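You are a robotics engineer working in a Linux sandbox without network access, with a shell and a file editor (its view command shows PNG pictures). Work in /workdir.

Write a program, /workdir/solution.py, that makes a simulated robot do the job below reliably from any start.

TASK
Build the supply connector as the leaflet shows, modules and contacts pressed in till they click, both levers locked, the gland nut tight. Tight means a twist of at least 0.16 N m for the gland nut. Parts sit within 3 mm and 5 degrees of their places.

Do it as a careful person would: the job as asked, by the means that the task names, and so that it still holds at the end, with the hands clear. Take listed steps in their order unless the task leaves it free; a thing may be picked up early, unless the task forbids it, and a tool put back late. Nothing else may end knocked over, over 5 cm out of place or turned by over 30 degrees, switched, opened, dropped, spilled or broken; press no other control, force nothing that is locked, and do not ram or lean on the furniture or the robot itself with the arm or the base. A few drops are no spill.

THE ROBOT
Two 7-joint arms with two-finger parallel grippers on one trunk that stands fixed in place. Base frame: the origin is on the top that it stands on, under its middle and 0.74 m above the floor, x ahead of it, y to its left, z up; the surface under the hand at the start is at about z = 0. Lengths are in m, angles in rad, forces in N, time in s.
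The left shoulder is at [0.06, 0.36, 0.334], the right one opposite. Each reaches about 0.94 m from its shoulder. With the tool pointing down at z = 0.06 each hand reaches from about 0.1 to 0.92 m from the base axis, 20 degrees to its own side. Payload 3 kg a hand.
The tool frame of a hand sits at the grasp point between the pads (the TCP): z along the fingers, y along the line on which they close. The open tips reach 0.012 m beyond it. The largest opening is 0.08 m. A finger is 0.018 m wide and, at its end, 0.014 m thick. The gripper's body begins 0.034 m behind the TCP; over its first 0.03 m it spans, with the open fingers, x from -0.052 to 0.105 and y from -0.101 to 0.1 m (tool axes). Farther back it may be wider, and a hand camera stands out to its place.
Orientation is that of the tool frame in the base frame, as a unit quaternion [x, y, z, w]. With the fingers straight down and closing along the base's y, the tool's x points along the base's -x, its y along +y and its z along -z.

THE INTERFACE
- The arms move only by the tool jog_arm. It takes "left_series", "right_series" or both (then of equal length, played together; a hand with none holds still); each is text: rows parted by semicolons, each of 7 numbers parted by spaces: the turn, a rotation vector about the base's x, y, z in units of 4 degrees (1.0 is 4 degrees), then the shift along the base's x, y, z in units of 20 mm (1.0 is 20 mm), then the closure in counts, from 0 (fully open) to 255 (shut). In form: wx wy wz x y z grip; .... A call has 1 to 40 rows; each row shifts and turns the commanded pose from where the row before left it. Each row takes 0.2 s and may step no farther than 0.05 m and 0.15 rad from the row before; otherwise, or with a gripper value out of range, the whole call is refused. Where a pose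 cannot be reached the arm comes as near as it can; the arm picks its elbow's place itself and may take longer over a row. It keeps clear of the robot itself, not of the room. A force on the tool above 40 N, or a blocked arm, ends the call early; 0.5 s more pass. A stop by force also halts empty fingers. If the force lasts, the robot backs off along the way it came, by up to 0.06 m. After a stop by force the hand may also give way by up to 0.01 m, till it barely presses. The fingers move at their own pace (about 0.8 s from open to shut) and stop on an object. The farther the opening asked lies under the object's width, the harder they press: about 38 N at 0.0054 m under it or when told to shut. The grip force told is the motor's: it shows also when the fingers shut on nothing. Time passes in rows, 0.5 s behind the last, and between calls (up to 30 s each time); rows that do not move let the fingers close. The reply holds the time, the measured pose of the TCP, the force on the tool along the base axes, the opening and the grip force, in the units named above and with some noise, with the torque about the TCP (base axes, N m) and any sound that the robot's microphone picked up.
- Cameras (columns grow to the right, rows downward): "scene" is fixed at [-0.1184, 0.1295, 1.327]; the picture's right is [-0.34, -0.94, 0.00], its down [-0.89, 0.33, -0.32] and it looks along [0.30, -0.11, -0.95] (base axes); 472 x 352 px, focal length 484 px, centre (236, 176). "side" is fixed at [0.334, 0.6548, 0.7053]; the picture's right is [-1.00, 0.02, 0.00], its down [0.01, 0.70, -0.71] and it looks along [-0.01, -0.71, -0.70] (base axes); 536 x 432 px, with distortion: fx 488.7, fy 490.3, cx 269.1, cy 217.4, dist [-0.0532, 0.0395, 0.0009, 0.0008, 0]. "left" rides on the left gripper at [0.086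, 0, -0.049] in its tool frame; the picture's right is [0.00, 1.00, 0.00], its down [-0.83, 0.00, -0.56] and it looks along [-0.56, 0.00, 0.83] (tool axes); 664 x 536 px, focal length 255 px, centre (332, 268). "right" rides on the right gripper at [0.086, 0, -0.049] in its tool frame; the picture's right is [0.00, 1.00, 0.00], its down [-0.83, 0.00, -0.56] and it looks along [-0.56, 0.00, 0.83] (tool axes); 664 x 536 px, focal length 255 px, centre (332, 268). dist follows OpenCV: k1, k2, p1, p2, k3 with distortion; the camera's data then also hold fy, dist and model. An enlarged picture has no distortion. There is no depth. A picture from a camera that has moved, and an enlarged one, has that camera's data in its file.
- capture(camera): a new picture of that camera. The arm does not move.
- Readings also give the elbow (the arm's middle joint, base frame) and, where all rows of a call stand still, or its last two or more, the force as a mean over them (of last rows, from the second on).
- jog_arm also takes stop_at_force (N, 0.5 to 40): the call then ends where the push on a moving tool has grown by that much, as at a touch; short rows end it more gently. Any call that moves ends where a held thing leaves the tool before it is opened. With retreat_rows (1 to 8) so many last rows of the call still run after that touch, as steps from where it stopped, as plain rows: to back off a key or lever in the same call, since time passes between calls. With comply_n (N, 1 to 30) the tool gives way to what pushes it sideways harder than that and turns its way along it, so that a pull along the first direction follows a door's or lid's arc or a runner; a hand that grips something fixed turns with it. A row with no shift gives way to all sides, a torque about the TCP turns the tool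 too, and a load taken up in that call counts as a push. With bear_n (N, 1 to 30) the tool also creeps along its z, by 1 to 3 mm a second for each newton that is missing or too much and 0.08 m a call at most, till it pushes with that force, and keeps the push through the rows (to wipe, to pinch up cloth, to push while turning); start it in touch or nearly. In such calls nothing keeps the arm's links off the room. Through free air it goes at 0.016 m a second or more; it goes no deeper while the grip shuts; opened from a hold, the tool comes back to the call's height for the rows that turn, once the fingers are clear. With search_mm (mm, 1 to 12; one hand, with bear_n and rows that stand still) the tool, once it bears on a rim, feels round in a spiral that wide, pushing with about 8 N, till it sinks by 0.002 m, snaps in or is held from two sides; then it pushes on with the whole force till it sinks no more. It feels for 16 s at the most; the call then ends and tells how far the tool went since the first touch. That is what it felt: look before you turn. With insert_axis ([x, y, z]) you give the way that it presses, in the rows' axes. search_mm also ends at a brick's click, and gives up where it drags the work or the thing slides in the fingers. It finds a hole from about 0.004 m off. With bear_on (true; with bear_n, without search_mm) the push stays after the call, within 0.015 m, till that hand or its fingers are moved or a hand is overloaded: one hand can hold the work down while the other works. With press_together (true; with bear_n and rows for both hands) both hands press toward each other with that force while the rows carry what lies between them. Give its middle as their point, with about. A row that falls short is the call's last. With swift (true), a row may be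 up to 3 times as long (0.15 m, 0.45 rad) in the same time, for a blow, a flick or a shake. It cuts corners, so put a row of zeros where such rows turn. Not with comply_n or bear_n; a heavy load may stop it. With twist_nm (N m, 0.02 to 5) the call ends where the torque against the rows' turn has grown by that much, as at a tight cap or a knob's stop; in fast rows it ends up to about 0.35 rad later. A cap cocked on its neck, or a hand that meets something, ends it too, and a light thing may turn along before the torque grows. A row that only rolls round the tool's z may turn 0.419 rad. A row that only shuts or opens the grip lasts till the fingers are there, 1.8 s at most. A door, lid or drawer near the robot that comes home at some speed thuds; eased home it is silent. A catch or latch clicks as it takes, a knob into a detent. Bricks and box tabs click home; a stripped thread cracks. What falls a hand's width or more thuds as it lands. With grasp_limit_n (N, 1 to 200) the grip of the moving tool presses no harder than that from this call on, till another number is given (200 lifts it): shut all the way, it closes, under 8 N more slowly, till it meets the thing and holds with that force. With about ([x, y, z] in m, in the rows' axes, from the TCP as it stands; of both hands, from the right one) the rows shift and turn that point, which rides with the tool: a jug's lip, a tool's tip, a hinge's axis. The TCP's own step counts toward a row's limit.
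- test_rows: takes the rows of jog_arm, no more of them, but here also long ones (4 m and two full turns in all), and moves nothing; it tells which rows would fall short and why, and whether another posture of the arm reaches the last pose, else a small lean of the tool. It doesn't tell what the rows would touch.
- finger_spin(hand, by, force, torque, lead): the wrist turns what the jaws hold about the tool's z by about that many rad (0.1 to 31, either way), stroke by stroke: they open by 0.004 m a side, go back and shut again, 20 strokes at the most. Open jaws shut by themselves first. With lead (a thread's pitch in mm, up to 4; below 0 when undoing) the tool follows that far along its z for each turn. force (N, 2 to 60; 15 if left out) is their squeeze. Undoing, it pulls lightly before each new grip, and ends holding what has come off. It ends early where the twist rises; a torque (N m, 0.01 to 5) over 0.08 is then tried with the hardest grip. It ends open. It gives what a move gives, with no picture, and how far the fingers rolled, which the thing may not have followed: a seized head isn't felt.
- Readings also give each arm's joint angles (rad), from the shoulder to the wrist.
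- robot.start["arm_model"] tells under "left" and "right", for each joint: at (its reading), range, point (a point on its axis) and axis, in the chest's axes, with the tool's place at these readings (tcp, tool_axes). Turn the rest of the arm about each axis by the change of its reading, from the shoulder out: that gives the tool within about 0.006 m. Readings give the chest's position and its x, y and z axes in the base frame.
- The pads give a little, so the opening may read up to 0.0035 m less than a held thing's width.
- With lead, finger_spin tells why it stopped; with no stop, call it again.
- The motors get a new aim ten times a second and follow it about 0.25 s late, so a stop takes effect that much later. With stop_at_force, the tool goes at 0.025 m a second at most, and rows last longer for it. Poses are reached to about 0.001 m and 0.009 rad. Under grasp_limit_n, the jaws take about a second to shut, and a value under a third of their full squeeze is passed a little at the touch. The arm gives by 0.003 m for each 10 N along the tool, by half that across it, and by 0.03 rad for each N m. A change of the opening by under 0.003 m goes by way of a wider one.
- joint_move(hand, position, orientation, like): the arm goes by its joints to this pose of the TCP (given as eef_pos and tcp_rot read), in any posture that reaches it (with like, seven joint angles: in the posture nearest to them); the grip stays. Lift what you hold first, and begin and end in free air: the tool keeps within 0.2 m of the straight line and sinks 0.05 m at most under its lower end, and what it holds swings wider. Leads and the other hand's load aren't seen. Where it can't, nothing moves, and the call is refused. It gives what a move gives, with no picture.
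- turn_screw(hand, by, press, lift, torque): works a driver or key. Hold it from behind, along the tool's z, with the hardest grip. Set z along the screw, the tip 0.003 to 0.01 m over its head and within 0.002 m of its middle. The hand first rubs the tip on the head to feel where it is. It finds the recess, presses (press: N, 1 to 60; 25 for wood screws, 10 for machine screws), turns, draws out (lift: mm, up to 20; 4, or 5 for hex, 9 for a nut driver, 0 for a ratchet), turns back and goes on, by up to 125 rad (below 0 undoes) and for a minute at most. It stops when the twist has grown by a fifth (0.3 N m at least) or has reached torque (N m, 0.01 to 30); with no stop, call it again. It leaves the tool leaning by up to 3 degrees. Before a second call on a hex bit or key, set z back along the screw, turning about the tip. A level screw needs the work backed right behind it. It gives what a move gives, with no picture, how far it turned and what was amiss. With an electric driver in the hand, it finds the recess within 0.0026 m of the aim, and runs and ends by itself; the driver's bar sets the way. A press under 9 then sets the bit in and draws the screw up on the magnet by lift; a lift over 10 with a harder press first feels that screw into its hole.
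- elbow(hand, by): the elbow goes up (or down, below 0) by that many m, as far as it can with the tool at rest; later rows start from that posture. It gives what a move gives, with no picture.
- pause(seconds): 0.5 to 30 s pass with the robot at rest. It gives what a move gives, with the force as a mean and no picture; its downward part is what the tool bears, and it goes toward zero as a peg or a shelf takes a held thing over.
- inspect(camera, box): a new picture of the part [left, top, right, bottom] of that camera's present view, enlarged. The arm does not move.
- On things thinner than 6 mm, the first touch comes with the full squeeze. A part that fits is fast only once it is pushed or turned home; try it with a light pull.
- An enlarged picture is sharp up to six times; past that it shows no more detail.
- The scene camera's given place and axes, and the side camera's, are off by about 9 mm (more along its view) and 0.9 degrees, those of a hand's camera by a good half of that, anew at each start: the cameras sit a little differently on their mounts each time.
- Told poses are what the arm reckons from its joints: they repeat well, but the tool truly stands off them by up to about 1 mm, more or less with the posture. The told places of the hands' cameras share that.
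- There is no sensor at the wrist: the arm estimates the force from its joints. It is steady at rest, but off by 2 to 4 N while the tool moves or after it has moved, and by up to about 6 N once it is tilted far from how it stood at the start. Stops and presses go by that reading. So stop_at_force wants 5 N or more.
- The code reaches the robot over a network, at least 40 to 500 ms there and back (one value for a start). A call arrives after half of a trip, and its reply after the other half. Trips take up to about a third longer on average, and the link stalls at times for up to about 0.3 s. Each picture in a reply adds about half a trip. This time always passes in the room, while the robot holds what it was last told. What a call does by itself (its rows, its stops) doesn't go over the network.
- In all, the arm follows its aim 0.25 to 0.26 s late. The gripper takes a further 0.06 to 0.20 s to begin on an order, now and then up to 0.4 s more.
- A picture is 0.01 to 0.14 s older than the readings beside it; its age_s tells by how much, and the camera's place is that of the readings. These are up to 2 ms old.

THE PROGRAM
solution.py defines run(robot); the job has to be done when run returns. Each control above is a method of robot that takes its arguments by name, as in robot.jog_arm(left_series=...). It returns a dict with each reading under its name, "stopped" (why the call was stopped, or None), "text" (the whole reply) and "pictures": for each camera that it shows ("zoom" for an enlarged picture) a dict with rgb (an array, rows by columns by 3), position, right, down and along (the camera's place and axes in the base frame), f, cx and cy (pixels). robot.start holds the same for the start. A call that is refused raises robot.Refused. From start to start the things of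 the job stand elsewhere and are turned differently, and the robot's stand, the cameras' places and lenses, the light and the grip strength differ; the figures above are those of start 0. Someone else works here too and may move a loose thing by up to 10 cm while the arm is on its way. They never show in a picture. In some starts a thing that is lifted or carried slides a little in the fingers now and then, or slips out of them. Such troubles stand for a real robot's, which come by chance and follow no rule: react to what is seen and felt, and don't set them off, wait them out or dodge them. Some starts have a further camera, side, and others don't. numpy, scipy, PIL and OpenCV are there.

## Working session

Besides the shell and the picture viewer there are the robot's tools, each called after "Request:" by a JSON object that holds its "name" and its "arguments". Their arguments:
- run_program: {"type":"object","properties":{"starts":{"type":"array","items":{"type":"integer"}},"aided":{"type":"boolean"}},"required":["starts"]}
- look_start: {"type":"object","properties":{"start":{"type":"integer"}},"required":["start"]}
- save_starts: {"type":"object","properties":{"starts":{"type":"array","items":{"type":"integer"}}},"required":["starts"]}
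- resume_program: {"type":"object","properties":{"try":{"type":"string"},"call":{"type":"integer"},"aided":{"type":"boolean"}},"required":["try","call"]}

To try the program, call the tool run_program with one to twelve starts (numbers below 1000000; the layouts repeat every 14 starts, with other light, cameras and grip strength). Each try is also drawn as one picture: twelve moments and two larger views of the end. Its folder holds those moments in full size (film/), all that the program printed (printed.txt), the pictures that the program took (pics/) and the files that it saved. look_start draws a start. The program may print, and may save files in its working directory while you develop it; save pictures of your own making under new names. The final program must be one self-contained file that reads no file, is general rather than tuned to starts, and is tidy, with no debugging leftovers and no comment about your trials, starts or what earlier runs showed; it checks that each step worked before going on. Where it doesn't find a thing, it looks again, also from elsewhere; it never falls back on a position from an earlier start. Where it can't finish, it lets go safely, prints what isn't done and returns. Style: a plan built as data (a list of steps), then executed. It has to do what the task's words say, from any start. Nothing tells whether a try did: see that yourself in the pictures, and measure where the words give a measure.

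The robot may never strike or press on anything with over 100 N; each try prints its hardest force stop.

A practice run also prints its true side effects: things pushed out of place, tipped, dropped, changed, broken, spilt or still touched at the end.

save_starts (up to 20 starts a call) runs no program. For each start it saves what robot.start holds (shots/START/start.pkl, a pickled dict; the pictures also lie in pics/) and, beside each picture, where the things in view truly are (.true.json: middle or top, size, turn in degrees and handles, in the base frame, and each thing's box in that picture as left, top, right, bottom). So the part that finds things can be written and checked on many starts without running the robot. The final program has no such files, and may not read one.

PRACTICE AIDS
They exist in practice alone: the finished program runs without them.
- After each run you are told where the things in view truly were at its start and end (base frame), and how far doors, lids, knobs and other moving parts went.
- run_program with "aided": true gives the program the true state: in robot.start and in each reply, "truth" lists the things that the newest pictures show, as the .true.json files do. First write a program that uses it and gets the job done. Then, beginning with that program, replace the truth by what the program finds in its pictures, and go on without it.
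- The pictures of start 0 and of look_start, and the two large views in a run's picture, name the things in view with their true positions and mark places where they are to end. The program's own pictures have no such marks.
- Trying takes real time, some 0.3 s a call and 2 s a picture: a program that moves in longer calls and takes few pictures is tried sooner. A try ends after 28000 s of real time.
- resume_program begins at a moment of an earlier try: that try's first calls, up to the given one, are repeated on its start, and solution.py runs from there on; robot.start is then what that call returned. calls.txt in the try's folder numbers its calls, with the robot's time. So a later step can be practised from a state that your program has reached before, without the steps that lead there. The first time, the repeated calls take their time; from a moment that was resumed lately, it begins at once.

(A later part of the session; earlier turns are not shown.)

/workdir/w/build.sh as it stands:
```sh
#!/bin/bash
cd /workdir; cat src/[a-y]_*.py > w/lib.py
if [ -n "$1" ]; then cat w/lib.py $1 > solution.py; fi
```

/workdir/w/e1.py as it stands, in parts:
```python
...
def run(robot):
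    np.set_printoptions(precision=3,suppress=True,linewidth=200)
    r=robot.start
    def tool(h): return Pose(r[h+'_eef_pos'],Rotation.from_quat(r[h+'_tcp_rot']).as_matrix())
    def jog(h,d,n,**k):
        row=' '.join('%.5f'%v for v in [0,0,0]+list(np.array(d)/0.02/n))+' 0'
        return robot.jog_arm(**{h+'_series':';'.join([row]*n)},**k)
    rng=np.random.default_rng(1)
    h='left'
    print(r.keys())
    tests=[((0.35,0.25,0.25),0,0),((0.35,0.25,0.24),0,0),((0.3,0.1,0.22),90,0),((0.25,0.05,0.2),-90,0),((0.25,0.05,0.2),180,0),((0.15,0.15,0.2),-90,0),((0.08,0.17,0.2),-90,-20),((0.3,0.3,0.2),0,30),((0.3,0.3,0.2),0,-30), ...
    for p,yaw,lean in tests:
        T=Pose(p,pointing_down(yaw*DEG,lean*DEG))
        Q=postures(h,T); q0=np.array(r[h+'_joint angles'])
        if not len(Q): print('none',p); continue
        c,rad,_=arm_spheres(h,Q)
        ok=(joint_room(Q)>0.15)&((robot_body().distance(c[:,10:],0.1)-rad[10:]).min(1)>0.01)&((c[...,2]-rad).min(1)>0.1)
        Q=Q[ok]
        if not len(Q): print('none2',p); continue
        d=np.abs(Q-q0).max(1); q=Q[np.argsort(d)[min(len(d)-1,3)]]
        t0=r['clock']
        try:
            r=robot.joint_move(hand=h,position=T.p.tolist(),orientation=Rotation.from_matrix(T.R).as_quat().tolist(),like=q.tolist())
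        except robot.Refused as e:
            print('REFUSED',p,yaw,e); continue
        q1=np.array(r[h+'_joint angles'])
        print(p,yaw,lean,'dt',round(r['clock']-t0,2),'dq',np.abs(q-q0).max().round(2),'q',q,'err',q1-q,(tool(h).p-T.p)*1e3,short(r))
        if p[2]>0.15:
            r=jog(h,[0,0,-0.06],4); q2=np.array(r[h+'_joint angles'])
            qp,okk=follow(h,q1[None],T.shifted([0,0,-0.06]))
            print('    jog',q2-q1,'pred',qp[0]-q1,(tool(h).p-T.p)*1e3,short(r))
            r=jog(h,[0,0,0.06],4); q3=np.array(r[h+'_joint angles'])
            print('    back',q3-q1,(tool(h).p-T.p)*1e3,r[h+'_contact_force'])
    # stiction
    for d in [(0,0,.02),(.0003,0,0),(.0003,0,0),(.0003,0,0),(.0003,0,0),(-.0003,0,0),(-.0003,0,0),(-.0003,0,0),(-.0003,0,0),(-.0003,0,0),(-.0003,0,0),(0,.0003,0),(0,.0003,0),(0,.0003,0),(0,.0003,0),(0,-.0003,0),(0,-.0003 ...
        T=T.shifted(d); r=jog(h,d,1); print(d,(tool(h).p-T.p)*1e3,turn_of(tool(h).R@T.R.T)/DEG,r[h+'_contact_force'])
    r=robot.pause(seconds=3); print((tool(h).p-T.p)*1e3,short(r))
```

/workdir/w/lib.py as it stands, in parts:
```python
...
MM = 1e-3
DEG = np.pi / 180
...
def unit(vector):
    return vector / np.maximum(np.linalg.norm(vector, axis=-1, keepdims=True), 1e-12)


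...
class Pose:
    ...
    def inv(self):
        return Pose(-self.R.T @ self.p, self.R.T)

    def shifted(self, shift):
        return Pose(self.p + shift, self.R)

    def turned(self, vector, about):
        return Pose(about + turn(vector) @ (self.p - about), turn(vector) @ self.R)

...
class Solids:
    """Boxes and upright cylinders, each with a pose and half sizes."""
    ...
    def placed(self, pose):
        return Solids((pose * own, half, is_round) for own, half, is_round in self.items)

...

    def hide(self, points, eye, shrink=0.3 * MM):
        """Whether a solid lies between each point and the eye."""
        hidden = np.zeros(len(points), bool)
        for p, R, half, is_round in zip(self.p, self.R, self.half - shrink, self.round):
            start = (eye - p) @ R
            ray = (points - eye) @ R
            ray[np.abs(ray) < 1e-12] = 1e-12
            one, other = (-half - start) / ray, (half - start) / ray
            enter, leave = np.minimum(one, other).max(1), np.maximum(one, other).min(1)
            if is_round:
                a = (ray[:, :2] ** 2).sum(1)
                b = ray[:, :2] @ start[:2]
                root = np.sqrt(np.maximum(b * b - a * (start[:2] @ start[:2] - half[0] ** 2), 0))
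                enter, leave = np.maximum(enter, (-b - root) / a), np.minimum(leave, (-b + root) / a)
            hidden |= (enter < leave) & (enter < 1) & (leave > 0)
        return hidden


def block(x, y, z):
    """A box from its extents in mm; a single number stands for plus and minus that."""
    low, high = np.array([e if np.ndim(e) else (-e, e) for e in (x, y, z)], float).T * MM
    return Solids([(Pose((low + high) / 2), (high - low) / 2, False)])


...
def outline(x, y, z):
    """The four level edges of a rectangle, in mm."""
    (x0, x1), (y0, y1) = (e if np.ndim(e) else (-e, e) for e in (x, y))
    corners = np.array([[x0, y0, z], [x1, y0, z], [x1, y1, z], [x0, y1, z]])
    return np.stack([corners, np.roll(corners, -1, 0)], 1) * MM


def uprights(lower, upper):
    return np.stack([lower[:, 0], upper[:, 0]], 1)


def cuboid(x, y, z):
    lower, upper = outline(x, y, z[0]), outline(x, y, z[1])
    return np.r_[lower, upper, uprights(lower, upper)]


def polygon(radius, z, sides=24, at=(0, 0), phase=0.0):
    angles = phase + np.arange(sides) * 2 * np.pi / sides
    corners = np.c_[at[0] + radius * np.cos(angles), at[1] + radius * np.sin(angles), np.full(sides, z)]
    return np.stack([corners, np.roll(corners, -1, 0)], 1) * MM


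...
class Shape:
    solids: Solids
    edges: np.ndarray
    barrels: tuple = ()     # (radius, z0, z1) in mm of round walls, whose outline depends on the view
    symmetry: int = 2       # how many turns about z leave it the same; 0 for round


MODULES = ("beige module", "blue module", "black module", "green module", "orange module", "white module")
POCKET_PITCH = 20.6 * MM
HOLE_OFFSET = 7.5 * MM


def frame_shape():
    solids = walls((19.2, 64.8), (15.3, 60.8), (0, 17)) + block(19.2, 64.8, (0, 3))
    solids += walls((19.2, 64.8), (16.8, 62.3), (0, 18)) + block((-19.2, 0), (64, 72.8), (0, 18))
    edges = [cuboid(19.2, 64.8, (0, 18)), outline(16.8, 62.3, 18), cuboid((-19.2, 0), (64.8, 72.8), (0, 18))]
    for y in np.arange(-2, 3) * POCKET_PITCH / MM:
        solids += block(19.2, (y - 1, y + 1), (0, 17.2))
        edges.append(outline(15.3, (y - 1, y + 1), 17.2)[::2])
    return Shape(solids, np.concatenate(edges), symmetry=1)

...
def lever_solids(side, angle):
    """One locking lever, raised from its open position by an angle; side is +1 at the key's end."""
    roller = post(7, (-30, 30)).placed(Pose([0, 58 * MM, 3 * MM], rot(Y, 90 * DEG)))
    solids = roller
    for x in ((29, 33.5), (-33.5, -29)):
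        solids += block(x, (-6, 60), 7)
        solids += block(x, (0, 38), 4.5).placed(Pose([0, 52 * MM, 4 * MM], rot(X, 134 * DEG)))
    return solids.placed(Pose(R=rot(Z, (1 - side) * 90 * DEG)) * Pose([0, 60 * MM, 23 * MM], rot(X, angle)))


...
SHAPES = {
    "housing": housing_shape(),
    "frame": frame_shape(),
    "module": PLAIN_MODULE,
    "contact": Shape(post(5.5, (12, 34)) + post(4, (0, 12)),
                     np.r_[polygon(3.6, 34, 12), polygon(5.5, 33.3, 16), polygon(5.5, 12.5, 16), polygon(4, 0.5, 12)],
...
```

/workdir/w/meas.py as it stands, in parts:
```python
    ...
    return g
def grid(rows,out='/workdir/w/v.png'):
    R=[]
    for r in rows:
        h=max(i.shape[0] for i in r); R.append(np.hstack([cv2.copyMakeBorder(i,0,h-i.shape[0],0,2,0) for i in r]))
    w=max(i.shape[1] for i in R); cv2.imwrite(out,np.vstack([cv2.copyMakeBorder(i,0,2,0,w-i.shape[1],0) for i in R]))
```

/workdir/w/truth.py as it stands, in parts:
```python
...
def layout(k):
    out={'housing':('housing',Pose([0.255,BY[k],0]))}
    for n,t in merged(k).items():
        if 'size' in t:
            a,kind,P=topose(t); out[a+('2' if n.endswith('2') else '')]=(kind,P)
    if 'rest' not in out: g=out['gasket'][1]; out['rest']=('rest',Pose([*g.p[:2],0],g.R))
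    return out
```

```bash
cd /workdir; sed -i 's/&((c\[...,2\]-rad).min(1)>0.1)/\&((c[...,2]-rad).min(1)>0.08)/; s/print(r.keys())/pass/' w/e1.py; python - <<'E'
import re
s=open('/workdir/w/e1.py').read()
s=s[:s.index('    # stiction')]
open('/workdir/w/e1.py','w').write(s)
E
w/build.sh w/e1.py
```

```text
(no output)
```

Request:
{"name": "run_program", "arguments": {"starts": [0]}}

```text
start 0: the program ran to its end; ended at 40 s after 18 calls; force stops 0; side effects: none; picture: runs/011_start0/film.png
truly, at the start (base frame, m): module frame middle [0.367, 0.086, 0.009], turned -79.0 degrees; red gasket middle [0.216, -0.255, 0.013], turned -95.0 degrees; connector hood middle [0.449, -0.334, 0.04], turned -97.0 degrees; blue gland plug middle [0.35, -0.139, 0.012], turned -155.0 degrees; beige signal module middle [0.371, 0.259, 0.018], turned 15.0 degrees; blue air module middle [0.131, -0.084, 0.018], turned -38.0 degrees; black power module middle [0.263, 0.19, 0.018], turned 6.0 degrees; green data module middle [0.234, 0.285, 0.022], turned 26.0 degrees; orange motor module middle [0.039, 0.22, 0.018], turned -63.0 degrees; white coax module middle [0.446, 0.172, 0.018], turned -126.0 degrees; power contact middle [0.323, -0.054, 0.017], turned 4.0 degrees; power contact middle [0.062, -0.139, 0.017], turned 33.0 degrees; gland nut middle [0.349, -0.339, 0.013], turned -115.0 degrees; connector leaflet middle [0.624, 0.056, 0.133], turned -77.0 degrees; contact rack middle [0.37, -0.065, 0.009], turned -90.0 degrees
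truly, at the end (base frame, m): module frame middle [0.367, 0.086, 0.009], turned -79.0 degrees; red gasket middle [0.216, -0.255, 0.013], turned -95.0 degrees; connector hood middle [0.449, -0.334, 0.04], turned -97.0 degrees; blue gland plug middle [0.35, -0.139, 0.012], turned -155.0 degrees; beige signal module middle [0.371, 0.259, 0.018], turned 15.0 degrees; blue air module middle [0.131, -0.084, 0.018], turned -38.0 degrees; black power module middle [0.263, 0.19, 0.018], turned 6.0 degrees; green data module middle [0.234, 0.285, 0.022], turned 26.0 degrees; orange motor module middle [0.039, 0.22, 0.018], turned -63.0 degrees; white coax module middle [0.446, 0.172, 0.018], turned -126.0 degrees; power contact middle [0.323, -0.054, 0.017], turned 4.0 degrees; power contact middle [0.062, -0.139, 0.017], turned 33.0 degrees; gland nut middle [0.349, -0.339, 0.013], turned -115.0 degrees; module tray middle [0.255, 0.351, 0.006], turned -87.0 degrees; left locking lever middle [0.255, 0.123, 0.027], turned to 48.0 degrees (shut 0.0, open 48.0); connector leaflet middle [0.624, 0.056, 0.133], turned -77.0 degrees
truly, parts that move: left locking lever turns from 0 (shut) to 48 (open) degrees: 48 at the start, 48 to 48 on the way, 48 at the end; right locking lever turns from 0 (shut) to 48 (open) degrees: 48 at the start, 48 to 48 on the way, 48 at the end
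2.443]
    back [ 0.004  0.002  0.     0.    -0.001  0.     0.004] [-0.1  0.  -0.1] [0.2, 0.6, -1.0]
(0.35, 0.25, 0.24) 0 0 dt 1.5 dq 0.22 q [-0.636 -1.127  1.045  2.843  0.95   1.29  -0.367] err [ 0.02   0.031 -0.017  0.002 -0.023 -0.026  0.016] [ 0.3 -0.3  0.2] 
    jog [-0.04   0.108  0.194  0.049  0.16  -0.173 -0.042] pred [-0.038  0.109  0.195  0.05   0.162 -0.177 -0.041] [  0.    0.1 -59.9] left joints allow a turn about the tool's z of: [4.712, -2.269]
    back [ 0.003  0.    -0.003  0.002 -0.002  0.     0.002] [-0.4 -0.1  0.5] [1.5, -0.7, -0.5]
(0.3, 0.1, 0.22) 90 0 dt 4.1 dq 2.1 q [-0.214 -0.826  1.109  2.758  0.868  1.04   1.755] err [ 0.015  0.021 -0.013  0.001 -0.025 -0.015  0.022] [-0.2  0.   0. ] 
    jog [-0.108  0.159  0.204  0.034  0.091 -0.22  -0.032] pred [-0.109  0.157  0.207  0.035  0.101 -0.223 -0.04 ] [  0.2  -0.3 -59.5] left joints allow a turn about the tool's z of: [5.934, -0.524]
    back [ 0.014  0.013 -0.014  0.004 -0.009 -0.013  0.007] [-0.3 -0.3  0.6] [0.3, -0.7, -0.4]
(0.25, 0.05, 0.2) -90 0 dt 3.7 dq 1.83 q [-1.177  0.578  2.105  2.771 -0.696  0.823 -0.046] err [ 0.027  0.029 -0.028 -0.003 -0.035  0.02   0.022] [0.  0.2 0.7] 
    jog [ 0.185 -0.211 -0.244  0.028 -0.009 -0.258 -0.011] pred [ 0.179 -0.22  -0.237  0.029  0.002 -0.265 -0.015] [  0.    0.2 -60.1] left joints allow a turn about the tool's z of: [3.84, -2.443]
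    back [-0.002 -0.001 -0.002  0.002  0.    -0.002  0.001] [-0.2  0.3 -0.1] [0.7, -0.6, -0.6]
(0.25, 0.05, 0.2) 180 0 dt 3.1 dq 1.37 q [-0.948  0.897  1.882  2.729 -1.009  1.075 -1.397] err [-0.01  -0.012  0.008  0.004  0.011 -0.012 -0.008] [-0.4  0.3  0.4] 
    jog [ 0.136 -0.098 -0.241  0.011 -0.14  -0.175  0.063] pred [ 0.135 -0.111 -0.239  0.012 -0.132 -0.184  0.058] [  0.1   0.1 -60.1] left joints allow a turn about the tool's z of: [2.269, -4.014]
    back [-0.002 -0.002 -0.002  0.     0.    -0.004  0.002] [ 0.   0.4 -0.4] [0.6, -1.4, -0.2]
none (0.15, 0.15, 0.2)
none2 (0.08, 0.17, 0.2)
(0.3, 0.3, 0.2) 0 30 dt 4.3 dq 1.48 q [-0.689 -0.594  0.918  2.784  0.473  1.359 -0.239] err [ 0.047  0.025 -0.049  0.005 -0.026 -0.017  0.03 ] [-0.3  0.2 -0.4] 
    jog [-0.084  0.223  0.121  0.042 -0.032 -0.253  0.062] pred [-0.105  0.213  0.143  0.042 -0.02  -0.247  0.053] [  0.   -0.3 -60.2] left joints allow a turn about the tool's z of: [3.665, -2.618]
    back [ 0.007  0.002 -0.009  0.002 -0.004 -0.002  0.001] [-0.4  0.   0.4] [0.1, -0.6, 0.2]
none2 (0.3, 0.3, 0.2)
none2 (0.3, 0.2, 0.12)
none2 (0.3, 0.21, 0.11)
```

```bash
cd /workdir; cut -c1-330 $(ls -d runs/* | tail -1)/printed.txt
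```

```text
(0.35, 0.25, 0.25) 0 0 dt 2.3 dq 0.84 q [-0.482 -0.963  0.893  2.854  0.773  1.158 -0.239] err [ 0.042  0.038 -0.041  0.007 -0.042 -0.034  0.031] [-0.1  0.8 -0.4] 
    jog [-0.031  0.157  0.153  0.057  0.112 -0.218 -0.026] pred [-0.031  0.154  0.156  0.06   0.117 -0.22  -0.025] [  0.2   0.2 -59.8] left joints allow a turn about the tool's z of: [4.712, -2.443]
    back [ 0.004  0.002  0.     0.    -0.001  0.     0.004] [-0.1  0.  -0.1] [0.2, 0.6, -1.0]
(0.35, 0.25, 0.24) 0 0 dt 1.5 dq 0.22 q [-0.636 -1.127  1.045  2.843  0.95   1.29  -0.367] err [ 0.02   0.031 -0.017  0.002 -0.023 -0.026  0.016] [ 0.3 -0.3  0.2] 
    jog [-0.04   0.108  0.194  0.049  0.16  -0.173 -0.042] pred [-0.038  0.109  0.195  0.05   0.162 -0.177 -0.041] [  0.    0.1 -59.9] left joints allow a turn about the tool's z of: [4.712, -2.269]
    back [ 0.003  0.    -0.003  0.002 -0.002  0.     0.002] [-0.4 -0.1  0.5] [1.5, -0.7, -0.5]
(0.3, 0.1, 0.22) 90 0 dt 4.1 dq 2.1 q [-0.214 -0.826  1.109  2.758  0.868  1.04   1.755] err [ 0.015  0.021 -0.013  0.001 -0.025 -0.015  0.022] [-0.2  0.   0. ] 
    jog [-0.108  0.159  0.204  0.034  0.091 -0.22  -0.032] pred [-0.109  0.157  0.207  0.035  0.101 -0.223 -0.04 ] [  0.2  -0.3 -59.5] left joints allow a turn about the tool's z of: [5.934, -0.524]
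    back [ 0.014  0.013 -0.014  0.004 -0.009 -0.013  0.007] [-0.3 -0.3  0.6] [0.3, -0.7, -0.4]
(0.25, 0.05, 0.2) -90 0 dt 3.7 dq 1.83 q [-1.177  0.578  2.105  2.771 -0.696  0.823 -0.046] err [ 0.027  0.029 -0.028 -0.003 -0.035  0.02   0.022] [0.  0.2 0.7] 
    jog [ 0.185 -0.211 -0.244  0.028 -0.009 -0.258 -0.011] pred [ 0.179 -0.22  -0.237  0.029  0.002 -0.265 -0.015] [  0.    0.2 -60.1] left joints allow a turn about the tool's z of: [3.84, -2.443]
    back [-0.002 -0.001 -0.002  0.002  0.    -0.002  0.001] [-0.2  0.3 -0.1] [0.7, -0.6, -0.6]
(0.25, 0.05, 0.2) 180 0 dt 3.1 dq 1.37 q [-0.948  0.897  1.882  2.729 -1.009  1.075 -1.397] err [-0.01  -0.012  0.008  0.004  0.011 -0.012 -0.008] [-0.4  0.3  0.4] 
    jog [ 0.136 -0.098 -0.241  0.011 -0.14  -0.175  0.063] pred [ 0.135 -0.111 -0.239  0.012 -0.132 -0.184  0.058] [  0.1   0.1 -60.1] left joints allow a turn about the tool's z of: [2.269, -4.014]
    back [-0.002 -0.002 -0.002  0.     0.    -0.004  0.002] [ 0.   0.4 -0.4] [0.6, -1.4, -0.2]
none (0.15, 0.15, 0.2)
none2 (0.08, 0.17, 0.2)
(0.3, 0.3, 0.2) 0 30 dt 4.3 dq 1.48 q [-0.689 -0.594  0.918  2.784  0.473  1.359 -0.239] err [ 0.047  0.025 -0.049  0.005 -0.026 -0.017  0.03 ] [-0.3  0.2 -0.4] 
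    jog [-0.084  0.223  0.121  0.042 -0.032 -0.253  0.062] pred [-0.105  0.213  0.143  0.042 -0.02  -0.247  0.053] [  0.   -0.3 -60.2] left joints allow a turn about the tool's z of: [3.665, -2.618]
    back [ 0.007  0.002 -0.009  0.002 -0.004 -0.002  0.001] [-0.4  0.   0.4] [0.1, -0.6, 0.2]
none2 (0.3, 0.3, 0.2)
none2 (0.3, 0.2, 0.12)
none2 (0.3, 0.21, 0.11)
```

```bash
cd /workdir; python - <<'E'
s=open('src/a_head.py').read()
a=s.index('    def hide(self'); b=s.index('def block(')
s=s[:a]+'''    def hide(self, points, eye, shrink=0.3 * MM):
        """Whether a solid lies between each point and the eye."""
        half = self.half[:, None] - shrink
        start = (eye - self.p)[:, None] @ self.R
        ray = (points - eye) @ self.R + 1e-12
        one, other = (-half - start) / ray, (half - start) / ray
        enter, leave = np.minimum(one, other).max(2), np.maximum(one, other).min(2)
        if self.round.any():
            k = self.round
            a, b = (ray[k, :, :2] ** 2).sum(2), (ray[k, :, :2] * start[k, :, :2]).sum(2)
            root = np.sqrt(np.maximum(b * b - a * ((start[k, :, :2] ** 2).sum(2) - half[k, :, 0] ** 2), 0))
            enter[k], leave[k] = np.maximum(enter[k], (-b - root) / a), np.minimum(leave[k], (-b + root) / a)
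        return ((enter < leave) & (enter < 1) & (leave > 0)).any(0)

    def near_line(self, a, b, width):
        """The solids that may come within a width of the line from a to b."""
        along = np.clip((self.p - a) @ (b - a) / max((b - a) @ (b - a), 1e-12), 0, 1)
        gap = np.linalg.norm(a + along[:, None] * (b - a) - self.p, axis=1) - np.linalg.norm(self.half, axis=1)
        return Solids(item for item, is_near in zip(self.items, gap < width) if is_near)


'''+s[b:]
open('src/a_head.py','w').write(s)
s=open('src/c_parts.py').read()
s=s.replace('''    symmetry: int = 2       # how many turns about z leave it the same; 0 for round
''','''    symmetry: int = 2       # how many turns about z leave it the same; 0 for round

    def __post_init__(self):
        corners = self.edges.reshape(-1, 3)
        self.middle = (corners.min(0) + corners.max(0)) / 2
        self.radius = np.linalg.norm(corners - self.middle, axis=1).max()

    def lines(self, eye):
        """The edges and the outlines of the round walls as seen from a point, in the part's own axes."""
        lines = [self.edges]
        for radius, *heights in self.barrels:
            spread = np.arccos(min(1, radius * MM / max(np.hypot(*eye[:2]), MM)))
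            for angle in np.arctan2(eye[1], eye[0]) + np.array([-spread, spread]):
                lines.append(np.array([[[radius * np.cos(angle), radius * np.sin(angle), z] for z in heights]]) * MM)
        return np.concatenate(lines)
''')
open('src/c_parts.py','w').write(s)
E
cat > src/d_sight.py <<'E'


# ------------------------------------------------------------------- sight

class View:
    """A picture with the pose of its camera (axes: right, down, along) and what hides parts of it."""

    def __init__(self, picture, mount=None, blinds=None):
        axes = np.array([picture[key] for key in ("right", "down", "along")], float).T
        self.told = Pose(picture["position"], Rotation.from_matrix(axes).as_matrix())
        self.pose = self.told * (mount or Pose())
        self.rgb = np.ascontiguousarray(picture["rgb"])
        self.f, self.centre = picture["f"], np.array([picture["cx"], picture["cy"]]) - 0.5
        self.size = np.array(self.rgb.shape[1::-1])
        self.blinds = blinds or Solids()
        self.levels = {}

    def project(self, points):
        local = (np.asarray(points) - self.pose.p) @ self.pose.R
        return local[..., :2] / np.maximum(local[..., 2:], 1e-3) * self.f + self.centre

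    def rays(self, pixels):
        flat = (np.asarray(pixels, float) - self.centre) / self.f
        return np.concatenate([flat, np.ones_like(flat[..., :1])], -1) @ self.pose.R.T

    def holds(self, points, border=2):
        pixels = self.project(points)
        return ((pixels >= border) & (pixels < self.size - 1 - border)).all(-1)

    def pixel_size(self, point):
        return max((point - self.pose.p) @ self.pose.R[:, 2], 0.02) / self.f

    def sample(self, pixels, level=0):
        """Colours at an array of pixels, from the picture shrunk to a half so many times."""
        if level not in self.levels:
            image = cv2.GaussianBlur(self.rgb, (0, 0), 0.6)
            for _ in range(level):
                image = cv2.pyrDown(image)
            self.levels[level] = image.astype(np.float32)
        if not pixels.size:
            return np.zeros(pixels.shape[:-1] + (3,))
        grid = (pixels.reshape(len(pixels), -1, 2) / 2 ** level).astype(np.float32)
        colours = cv2.remap(self.levels[level], grid, None, cv2.INTER_LINEAR, borderMode=cv2.BORDER_REPLICATE)
        return colours.reshape(pixels.shape[:-1] + (3,))


class Marks:
    """Short pieces of a shape's edges in one view, each with the picture's edges beside it.

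    Offsets across a piece count in steps of `step` pixels. `slope` tells how far
    each piece moves when the shape shifts (three numbers) and turns about its middle (three more).
    """
    STEPS = 12

    def __init__(self, view, shape, pose, others, reach):
        middle = pose(shape.middle)
        pixel = view.pixel_size(middle)
        self.step = max(1.0, reach / pixel / (self.STEPS - 2))
        lines = pose(shape.lines(pose.inv()(view.pose.p)))
        lengths = np.linalg.norm(np.diff(view.project(lines), axis=1)[:, 0], axis=1) * (
            ((lines - view.pose.p) @ view.pose.R[:, 2]).min(1) > 0.01)
        piece = np.clip(shape.radius / pixel / 8, 4 * self.step, 12 * self.step)
        counts = np.minimum(np.ceil(lengths / piece), 60).astype(int)
        self.line = np.repeat(np.arange(len(lines)), counts)
        share = (np.arange(counts.sum()) - (np.cumsum(counts) - counts)[self.line] + 0.5) / counts[self.line]
        span = (lines[:, 1] - lines[:, 0])[self.line]
        points = lines[self.line, 0] + span * share[:, None]
        screens = shape.solids.placed(pose) + (others + view.blinds).near_line(view.pose.p, middle, shape.radius)
        seen = view.holds(points, 3 * self.step)
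        self.total = max(len(points), 1)
        seen[seen] = ~screens.hide(points[seen], view.pose.p)
        self.line, self.points, span = self.line[seen], points[seen], (span / counts[self.line, None])[seen]
        self.pixels = view.project(self.points)
        along = view.project(self.points + span / 2) - view.project(self.points - span / 2)
        self.weight = np.minimum(np.linalg.norm(along, axis=1) / piece, 1)
        self.across = unit(along)[:, ::-1] * [1, -1]
        local = (self.points - view.pose.p) @ view.pose.R
        outward = np.c_[self.across, -(self.across * local[:, :2]).sum(1) / local[:, 2]]
        push = outward * view.f / self.step / local[:, 2:] @ view.pose.R.T
        self.slope = np.c_[push, np.cross(self.points - middle, push)]
        self.strength, self.offset = self.edges_beside(view, along)

    def edges_beside(self, view, along):
        """Strength (0 to 1) and exact offset of the edge at each step across each piece."""
        offsets = np.arange(-self.STEPS - 2, self.STEPS + 3)
        grid = (self.pixels[:, None, None] + np.linspace(-0.4, 0.4, 7)[:, None, None] * along[:, None, None]
                + offsets[:, None] * self.step * self.across[:, None, None])
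        colours = view.sample(grid, int(np.log2(self.step) + 0.3))
        change = (colours[:, :, 2:] - colours[:, :, :-2]) / (colours[:, :, 1:-1].mean((1, 3), keepdims=True) + 40)
        contrast = np.linalg.norm(change.mean(1), axis=2)
        doubt = np.linalg.norm(change.std(1), axis=2)[:, 1:-1] + 0.02
        before, peak, after = contrast[:, :-2], contrast[:, 1:-1], contrast[:, 2:]
        strength = (peak > before) * (peak >= after) * peak ** 2 / (peak ** 2 + (1.5 * doubt) ** 2)
        shift = 0.5 * (after - before) / np.maximum(2 * peak - before - after, 1e-6)
        return strength, offsets[2:-2] + np.clip(shift, -0.5, 0.5)


class Match:
    """The marks of several views as functions of a few common unknowns, each of the order of one."""

    def __init__(self, marks, freedoms):
        self.slope = np.concatenate([m.slope @ freedom for m, freedom in zip(marks, freedoms)])
        self.strength, self.offset, self.weight = (
            np.concatenate([getattr(m, key) for m in marks]) for key in ("strength", "offset", "weight"))

    def nearness(self, moved, blur):
        return self.strength * np.exp(-0.5 * ((self.offset - moved[:, None]) / blur) ** 2)

    def support(self, values, blur=0.8):
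        """For each mark, how well an edge of the picture lies on it (0 to 1)."""
        return self.nearness(self.slope @ values, blur).max(1)

    def search(self, count=3000, keep=4):
        """The best few of many values spread over the whole range."""
        steps = np.arange(-Marks.STEPS - 1, Marks.STEPS + 1.1, 0.5)
        table = np.stack([self.nearness(np.full(len(self.weight), s), 1.0).max(1) for s in steps], 1)
        table = (table * self.weight[:, None]).astype(np.float32)
        values = np.random.default_rng(0).uniform(-1, 1, (count, self.slope.shape[1]))
        values[0] = 0
        columns = np.clip(values @ self.slope.T * 2 + len(steps) / 2, 0, len(steps) - 1).astype(int)
        scores = table[np.arange(len(table)), columns].sum(1)
        return values[np.argsort(-scores)[:keep]]

    def refine(self, values, blurs=(1.5, 1.2, 1.0, 0.8, 0.7, 0.7)):
        for blur in blurs:
            near = self.nearness(self.slope @ values, blur) ** 2
            aim = (near * self.offset).sum(1) / (near.sum(1) + 1e-12)
            weight = self.weight * near.sum(1) / (near.sum(1) + 0.05) / blur ** 2
            normal = self.slope.T @ (self.slope * weight[:, None]) + np.eye(len(values))
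            values = np.linalg.solve(normal, self.slope.T @ (weight * aim))
        return values

    def best(self, wide):
        found = [self.refine(start) for start in (self.search() if wide else [np.zeros(self.slope.shape[1])])]
        return max(found, key=lambda values: self.support(values) @ self.weight)


def freedom(shifts=(), turns=()):
    """The ways in which a part may be off: shifts and turns as vectors, each as long as its range."""
    return np.array([[*shift, 0, 0, 0] for shift in shifts] + [[0, 0, 0, *axis] for axis in turns]).T


def on_the_level(reach, yaw):
    return freedom([X * reach, Y * reach], [Z * yaw])


def moved(pose, shape, twist):
    return pose.turned(twist[3:], pose(shape.middle)).shifted(twist[:3])


@dataclass
class Fit:
    pose: Pose
    share: float        # of the edges that should show, how much does
    amount: float       # how many pieces of edge should show


def fit_shape(views, shape, pose, ways, others=None, finest=0.0):
    """Moves a shape in the given ways until its edges lie on those of the pictures, from coarse to fine."""
    others = others or Solids()
    reach = 1.2 * np.linalg.norm(np.r_[ways[:3], ways[3:] * shape.radius], axis=0).max()
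    scale, wide = 1.0, True
    while True:
        marks = [Marks(view, shape, pose, others, reach * scale) for view in views]
        match = Match(marks, [ways * scale] * len(marks))
        if match.weight.sum() < 2:
            return Fit(pose, 0.0, 0.0)
        values = match.best(wide)
        pose = moved(pose, shape, ways @ values * scale)
        if scale < 1 and (max(m.step for m in marks) == 1 or reach * scale <= finest):
            return Fit(pose, match.support(values) @ match.weight / match.weight.sum(), match.weight.sum())
        scale, wide = scale / 3, max(m.step for m in marks) > 3
E
cat > w/dbg.py <<'E'
import cv2, numpy as np, json, glob, pickle
from lib import *
def overlay(view, items, others=None, gamma=0.7, zoom=1):
    g=(255*(view.rgb[...,::-1]/255.)**gamma).astype(np.uint8)
    g=cv2.resize(g,None,fx=zoom,fy=zoom,interpolation=cv2.INTER_CUBIC) if zoom!=1 else g.copy()
    for shape,pose in items:
        m=Marks(view,shape,pose,others or Solids(),0)
        sup=Match([m],[np.eye(6)]).support(np.zeros(6)) if len(m.weight) else []
        for p,a,s in zip(m.pixels,m.across,sup):
            t=a[::-1]*[1,-1]*2; p=(p+.5)*zoom-.5
            cv2.line(g,tuple(np.round((p-t)*16).astype(int)),tuple(np.round((p+t)*16).astype(int)),(0,int(255*min(1,s*1.5)),int(255*min(1,2*(1-s)))),1,cv2.LINE_AA,4)
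    return g
def grid(ims,cols=3,scale=1.0,out='/workdir/w/v.png'):
    ims=[cv2.resize(i,None,fx=scale,fy=scale,interpolation=cv2.INTER_AREA) if scale!=1 else i for i in ims]
    h=max(i.shape[0] for i in ims); w=max(i.shape[1] for i in ims)
    ims=[cv2.copyMakeBorder(i,0,h-i.shape[0],0,w-i.shape[1],0) for i in ims]
    while len(ims)%cols: ims.append(ims[0]*0)
    cv2.imwrite(out,np.vstack([np.hstack(ims[i:i+cols]) for i in range(0,len(ims),cols)]))
def label(im,t,at=(4,14)):
    cv2.putText(im,t,at,0,.5,(0,0,0),3); cv2.putText(im,t,at,0,.5,(0,255,255),1); return im
def old(n):
    import meas
    c=meas.L(n); R=c['R']
    return View(dict(position=c['t'],right=R[:,0],down=R[:,1],along=R[:,2],f=c['f'],cx=c['cx'],cy=c['cy'],rgb=c['rgb']))
def show(P): return '%s yaw %.2f tilt %.2f'%(np.round(P.p*1e3,2),np.arctan2(P.R[1,0],P.R[0,0])/DEG,np.arccos(np.clip(P.R[2,2],-1,1))/DEG)
E
w/build.sh; cd w; cat > t1.py <<'E'
from dbg import *; import truth, time
L=truth.layout(0); ims=[]
for name,pre in [('housing','base'),('frame','frame'),('black module','black'),('beige module','beige'),('white module','white'),('green module','green'),('contact','contact'),('gasket','gasket'),('rest','gasket'),('hood','hood'),('plug','plug'),('nut','nut'),('rack','rack')]:
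    kind,P=L[name]; fs=sorted({f.split('/')[-1][:-5] for f in glob.glob(f'/workdir/runs/00[567]*/{pre}[0-9]*.json')})
    V=[old(f) for f in fs]; others=sum((SHAPES[k].solids.placed(p) for n,(k,p) in L.items() if n!=name),Solids())
    t=time.time(); F=fit_shape(V,SHAPES[kind],P,on_the_level(.006,8*DEG if kind!='housing' else 2*DEG),others)
    print(name,len(V),show(P),'->',show(F.pose),'%.2f %.0f'%(F.share,F.amount),'%.2fs'%(time.time()-t))
    ims.append(overlay(V[min(1,len(V)-1)],[(SHAPES[kind],F.pose)],others))
grid(ims[1:],4,0.72)
E
python t1.py
```

```text
housing 32 [255.  20.   0.] yaw 0.00 tilt 0.00 -> [255.23  19.88  -0.  ] yaw 0.12 tilt 0.00 0.34 10225 1.53s
frame 12 [367.76  82.07   0.  ] yaw 11.00 tilt 0.00 -> [367.35  81.42   0.  ] yaw 10.73 tilt 0.00 0.46 4090 0.43s
black module 3 [263. 190.   0.] yaw 96.00 tilt 0.00 -> [262.28 190.67   0.  ] yaw 96.20 tilt 0.00 0.33 395 0.03s
beige module 3 [371. 259.   0.] yaw 105.00 tilt 0.00 -> [370.51 259.56   0.  ] yaw 105.77 tilt 0.00 0.36 430 0.04s
white module 3 [446. 172.   0.] yaw -36.00 tilt 0.00 -> [445.55 172.97   0.  ] yaw -36.24 tilt 0.00 0.38 385 0.03s
green module 3 [234. 285.   4.] yaw 116.00 tilt 0.00 -> [233.52 286.81   4.  ] yaw 116.44 tilt 0.00 0.36 451 0.03s
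contact 4 [323. -54.   0.] yaw 94.00 tilt 0.00 -> [323.36 -54.53   0.  ] yaw 94.75 tilt 0.00 0.37 245 0.04s
gasket 4 [ 216. -255.   10.] yaw -5.00 tilt 0.00 -> [ 216.29 -255.18   10.  ] yaw -4.73 tilt 0.00 0.57 1362 0.10s
rest 4 [ 216. -255.    0.] yaw -5.00 tilt 0.00 -> [ 216.21 -255.21    0.  ] yaw -5.03 tilt 0.00 0.45 731 0.07s
hood 4 [ 449. -334.    0.] yaw -7.00 tilt 0.00 -> [ 449.06 -334.08    0.  ] yaw -6.59 tilt 0.00 0.32 1208 0.09s
plug 4 [ 350. -139.    0.] yaw -65.00 tilt 0.00 -> [ 349.75 -138.61    0.  ] yaw -64.76 tilt 0.00 0.35 368 0.06s
nut 4 [ 349. -339.    0.] yaw -115.00 tilt 0.00 -> [ 348.6  -339.08    0.  ] yaw -114.53 tilt 0.00 0.32 479 0.05s
rack 4 [370. -65.   0.] yaw 0.00 tilt 0.00 -> [370.28 -65.06   0.  ] yaw -0.05 tilt 0.00 0.42 1163 0.08s
```

View /workdir/w/v.png

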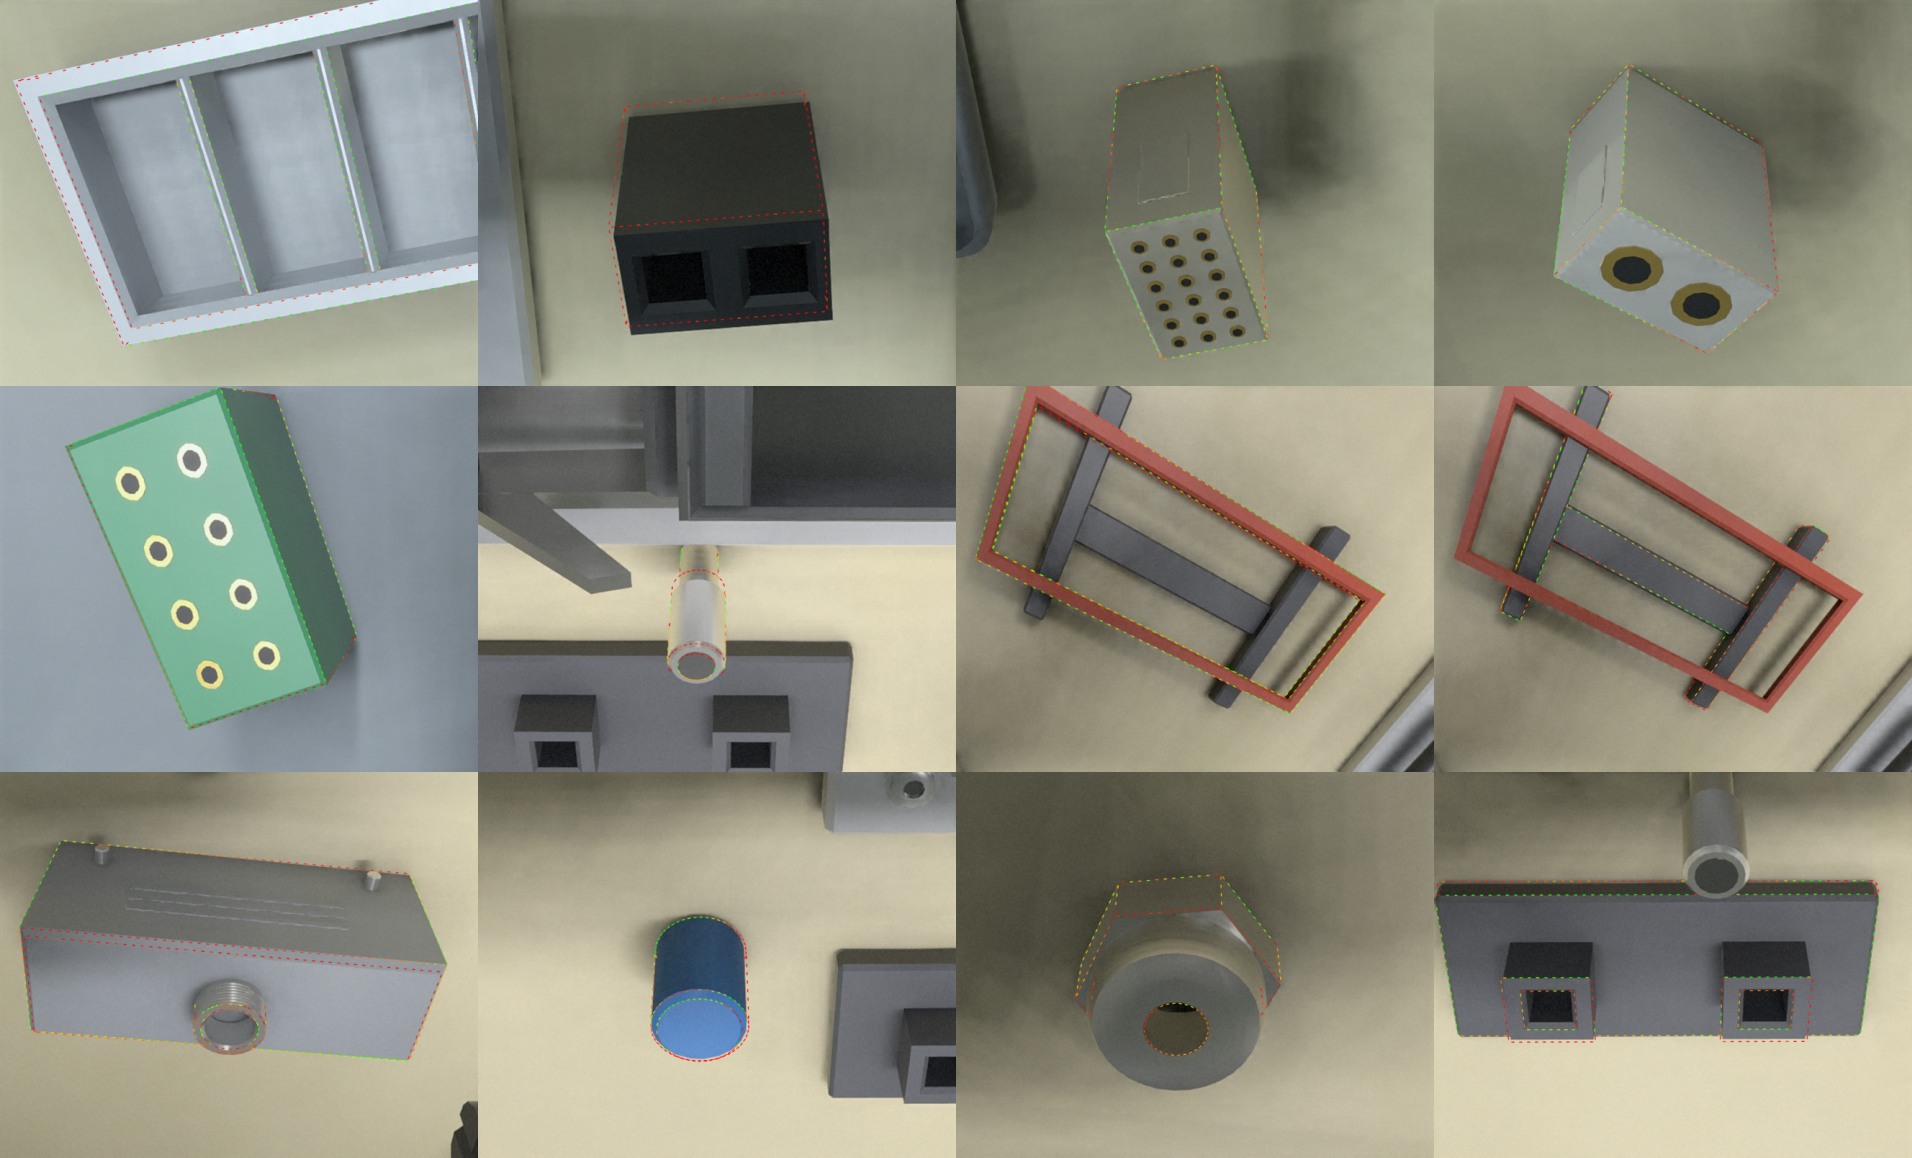

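```bash
cd /workdir/w; cat > pfit.py <<'E'
from dbg import *; import truth
def pfit(V,build,par,P,others,solids,fixed=(),reach=(1.5,1.0,0.6,0.5,0.4),verbose=True,vs=0.5*MM):
    par=dict(par); names=[k for k in par if k not in fixed]
    def shape(p):
        e,b=build(**p); return Shape(solids,e,b)
    S=shape(par); P=fit_shape(V,S,P,on_the_level(.005,4*DEG),others,finest=.002).pose
    Ps=[P]*len(V); nv=len(V); acc=np.zeros((nv,6)); 
    for rc in reach:
      for rep in range(2):
        S=shape(par); M=[Marks(v,S,p,others,rc*MM*3) for v,p in zip(V,Ps)]
        rows=[]
        for i,(m,v,p) in enumerate(zip(M,V,Ps)):
            J=np.zeros((len(m.weight),len(names)+3+6*nv)); eye=p.inv()(v.pose.p); l0=p(S.lines(eye))[m.line]
            sh=((m.points-l0[:,0])*(l0[:,1]-l0[:,0])).sum(1)/((l0[:,1]-l0[:,0])**2).sum(1)
            for j,k in enumerate(names):
                l1=p(shape({**par,k:par[k]+.01}).lines(eye))[m.line]; d=(l1[:,0]+(l1[:,1]-l1[:,0])*sh[:,None]-m.points)/.01
                J[:,j]=(m.slope[:,:3]*d).sum(1)*0.5
            J[:,len(names):len(names)+3]=m.slope@on_the_level(2*MM,1*DEG)
            J[:,len(names)+3+6*i:len(names)+9+6*i]=m.slope*([vs]*3+[.08*DEG]*3)
            rows.append(J)
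        m=Match(M,[np.eye(6)]*nv); m.slope=np.vstack(rows); x=np.zeros(m.slope.shape[1]); x0=np.r_[np.zeros(len(names)+3),-acc.ravel()]
        for blur in (2,1.5,1.2,1,.8):
            near=m.nearness(m.slope@x,blur)**2; aim=(near*m.offset).sum(1)/(near.sum(1)+1e-12); w=m.weight*near.sum(1)/(near.sum(1)+.05)/blur**2*.1
            N=m.slope.T@(m.slope*w[:,None])+np.eye(len(x)); x=np.linalg.solve(N,m.slope.T@(w*aim)+x0)
        for j,k in enumerate(names): par[k]+=x[j]*0.5
        d=x[len(names)+3:].reshape(nv,6); acc+=d
        Ps=[moved(p,S,on_the_level(2*MM,1*DEG)@x[len(names):len(names)+3]+dd*([vs]*3+[.08*DEG]*3)) for p,dd in zip(Ps,d)]
    sd=np.sqrt(np.diag(np.linalg.inv(N)))*.5; sup=m.support(x)
    if verbose: print(' '.join('%s=%.2f(%.2f)'%(k,par[k],sd[j]) for j,k in enumerate(names)),'| share %.2f'%(sup@m.weight/m.weight.sum()),'mean view shift',(acc[:,:3].mean(0)*vs*1e3).round(2),'sd',(acc[:,:3].std(0)*vs*1e3).round(2))
    return shape(par),Ps
L=truth.layout(0)
def data(name,pre):
    kind,P=L[name]; fs=sorted({f.split('/')[-1][:-5] for f in glob.glob(f'/workdir/runs/00[567]*/{pre}[0-9]*.json')})
    return [old(f) for f in fs],P,sum((SHAPES[k].solids.placed(p) for n,(k,p) in L.items() if n!=name),Solids()),SHAPES[kind].solids
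E
cat > t2.py <<'E'
from pfit import *
ims=[]
def go(name,pre,build,par,show=(0,1),fixed=(),solids=None):
    V,P,o,s=data(name,pre); print(name,end=': '); S,Ps=pfit(V,build,par,P,o,solids or s,fixed)
    for i in show: ims.append(overlay(V[i],[(S,Ps[i])],o))
def mod(a,b,h,z0): return cuboid(a,b,(z0,h)),()
for c in ('beige','white','green'): go(c+' module',c,mod,dict(a=15,b=9,h=36,z0=0),(),('z0',))
def frame(a,b,h,ia,ib,pa,pb,pz,d,dz,p,k0,k1):
    e=[cuboid(a,b,(0,h)),outline(ia,ib,h),outline(pa,pb,pz),cuboid((-a,k0),(b,k1),(0,h))]
    for y in np.arange(-2,3)*p: e.append(outline(pa,(y-d,y+d),dz)[::2])
    return np.concatenate(e),()
go('frame','frame',frame,dict(a=19.2,b=64.8,h=18,ia=16.8,ib=62.3,pa=15.3,pb=60.8,pz=16.5,d=1,dz=17.2,p=20.6,k0=0,k1=72.8),(1,2,4,5))
def contact(r,t,c,z1,r2,z2,h): return np.r_[polygon(t,h,12),polygon(r,z1,16),polygon(c,h,16),polygon(r,z2,16),polygon(r2,0.5,12)],((r,13,33),(r2,1,12))
go('contact','contact',contact,dict(r=5.5,t=3.6,c=4.7,z1=33.3,r2=4,z2=12.5,h=34),(0,1))
def gasket(a,b,ia,ib,z0,z1,ca,cb,h): return np.r_[cuboid(a,b,(0,h)),outline(ia,ib,z0),outline(ia,ib,z1),outline(ca,cb,h)],()
go('gasket','gasket',gasket,dict(a=28.5,b=82,ia=23.2,ib=76.9,z0=1.2,z1=4.8,ca=24.4,cb=78.1,h=6),(0,2))
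def hood(a,b,z,ta,tb,h,r,ri,top): return np.r_[cuboid(a,b,(0,z)),outline(ta,tb,h),polygon(r,top),polygon(ri,top)],((r,67,79),)
go('hood','hood',hood,dict(a=27.6,b=81,z=64,ta=25.6,tb=79,h=66,r=13.6,ri=11,top=80),(0,1))
def plug(r,z0,z1,t,h): return np.r_[polygon(r,z0),polygon(r,z1),polygon(t,h)],((r,2,22),)
go('plug','plug',plug,dict(r=9.5,z0=1.2,z1=22.8,t=8.3,h=24),(0,))
def nut(R,hz,ri,h,r,z):
    lo,up=polygon(R,0,6,phase=30*DEG),polygon(R,hz,6,phase=30*DEG); return np.r_[lo,up,uprights(lo,up),polygon(ri,h,16),polygon(r,z)],((r,14,21),)
go('nut','nut',nut,dict(R=19.6,hz=13,ri=5.8,h=26,r=15.2,z=22),(0,))
grid(ims,4,.72)
E
python t2.py
```

```text
beige module: a=15.05(0.04) b=9.02(0.03) h=35.70(0.11) | share 0.64 mean view shift [-0.   -0.    0.23] sd [0.4  0.36 0.27]
white module: a=15.01(0.04) b=9.09(0.03) h=35.77(0.12) | share 0.60 mean view shift [-0.    0.    0.06] sd [0.18 0.09 0.19]
green module: a=15.15(0.04) b=9.10(0.04) h=35.52(0.26) | share 0.90 mean view shift [-0. -0.  0.] sd [0.11 0.15 0.01]
frame: a=19.25(0.02) b=64.86(0.06) h=18.01(0.06) ia=16.65(0.02) ib=62.28(0.06) pa=15.24(0.02) pb=60.85(0.06) pz=16.54(0.06) d=1.04(0.01) dz=16.14(0.08) p=20.63(0.02) k0=-0.21(0.05) k1=72.81(0.07) | share 0.78 mean view shift [ 0.   -0.    0.02] sd [0.13 0.11 0.21]
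contact: r=5.49(0.04) t=3.60(0.50) c=5.01(0.50) z1=34.19(0.25) r2=4.11(0.10) z2=13.13(0.31) h=33.69(0.50) | share 0.42 mean view shift [-0.    0.    0.04] sd [0.11 0.11 0.04]
gasket: a=28.57(0.06) b=81.98(0.16) ia=23.58(0.50) ib=76.85(0.14) z0=1.65(0.31) z1=4.61(0.31) ca=24.55(0.06) cb=77.97(0.15) h=5.71(0.30) | share 0.82 mean view shift [-0.  0.  0.] sd [0.01 0.02 0.  ]
hood: a=27.71(0.06) b=81.20(0.12) z=62.63(0.21) ta=24.74(0.05) tb=78.26(0.12) h=65.81(0.20) r=13.89(0.08) ri=10.97(0.09) top=79.83(0.21) | share 0.78 mean view shift [-0.    0.    0.06] sd [0.16 0.16 0.08]
plug: r=9.13(0.50) z0=0.91(0.50) z1=22.63(0.50) t=8.06(0.05) h=23.88(0.39) | share 0.65 mean view shift [ 0.  0. -0.] sd [0.1  0.03 0.09]
nut: R=19.62(0.04) hz=14.04(0.14) ri=5.96(0.04) h=26.02(0.15) r=15.20(0.50) z=22.00(0.50) | share 0.66 mean view shift [ 0.    0.   -0.06] sd [0.08 0.15 0.15]
```

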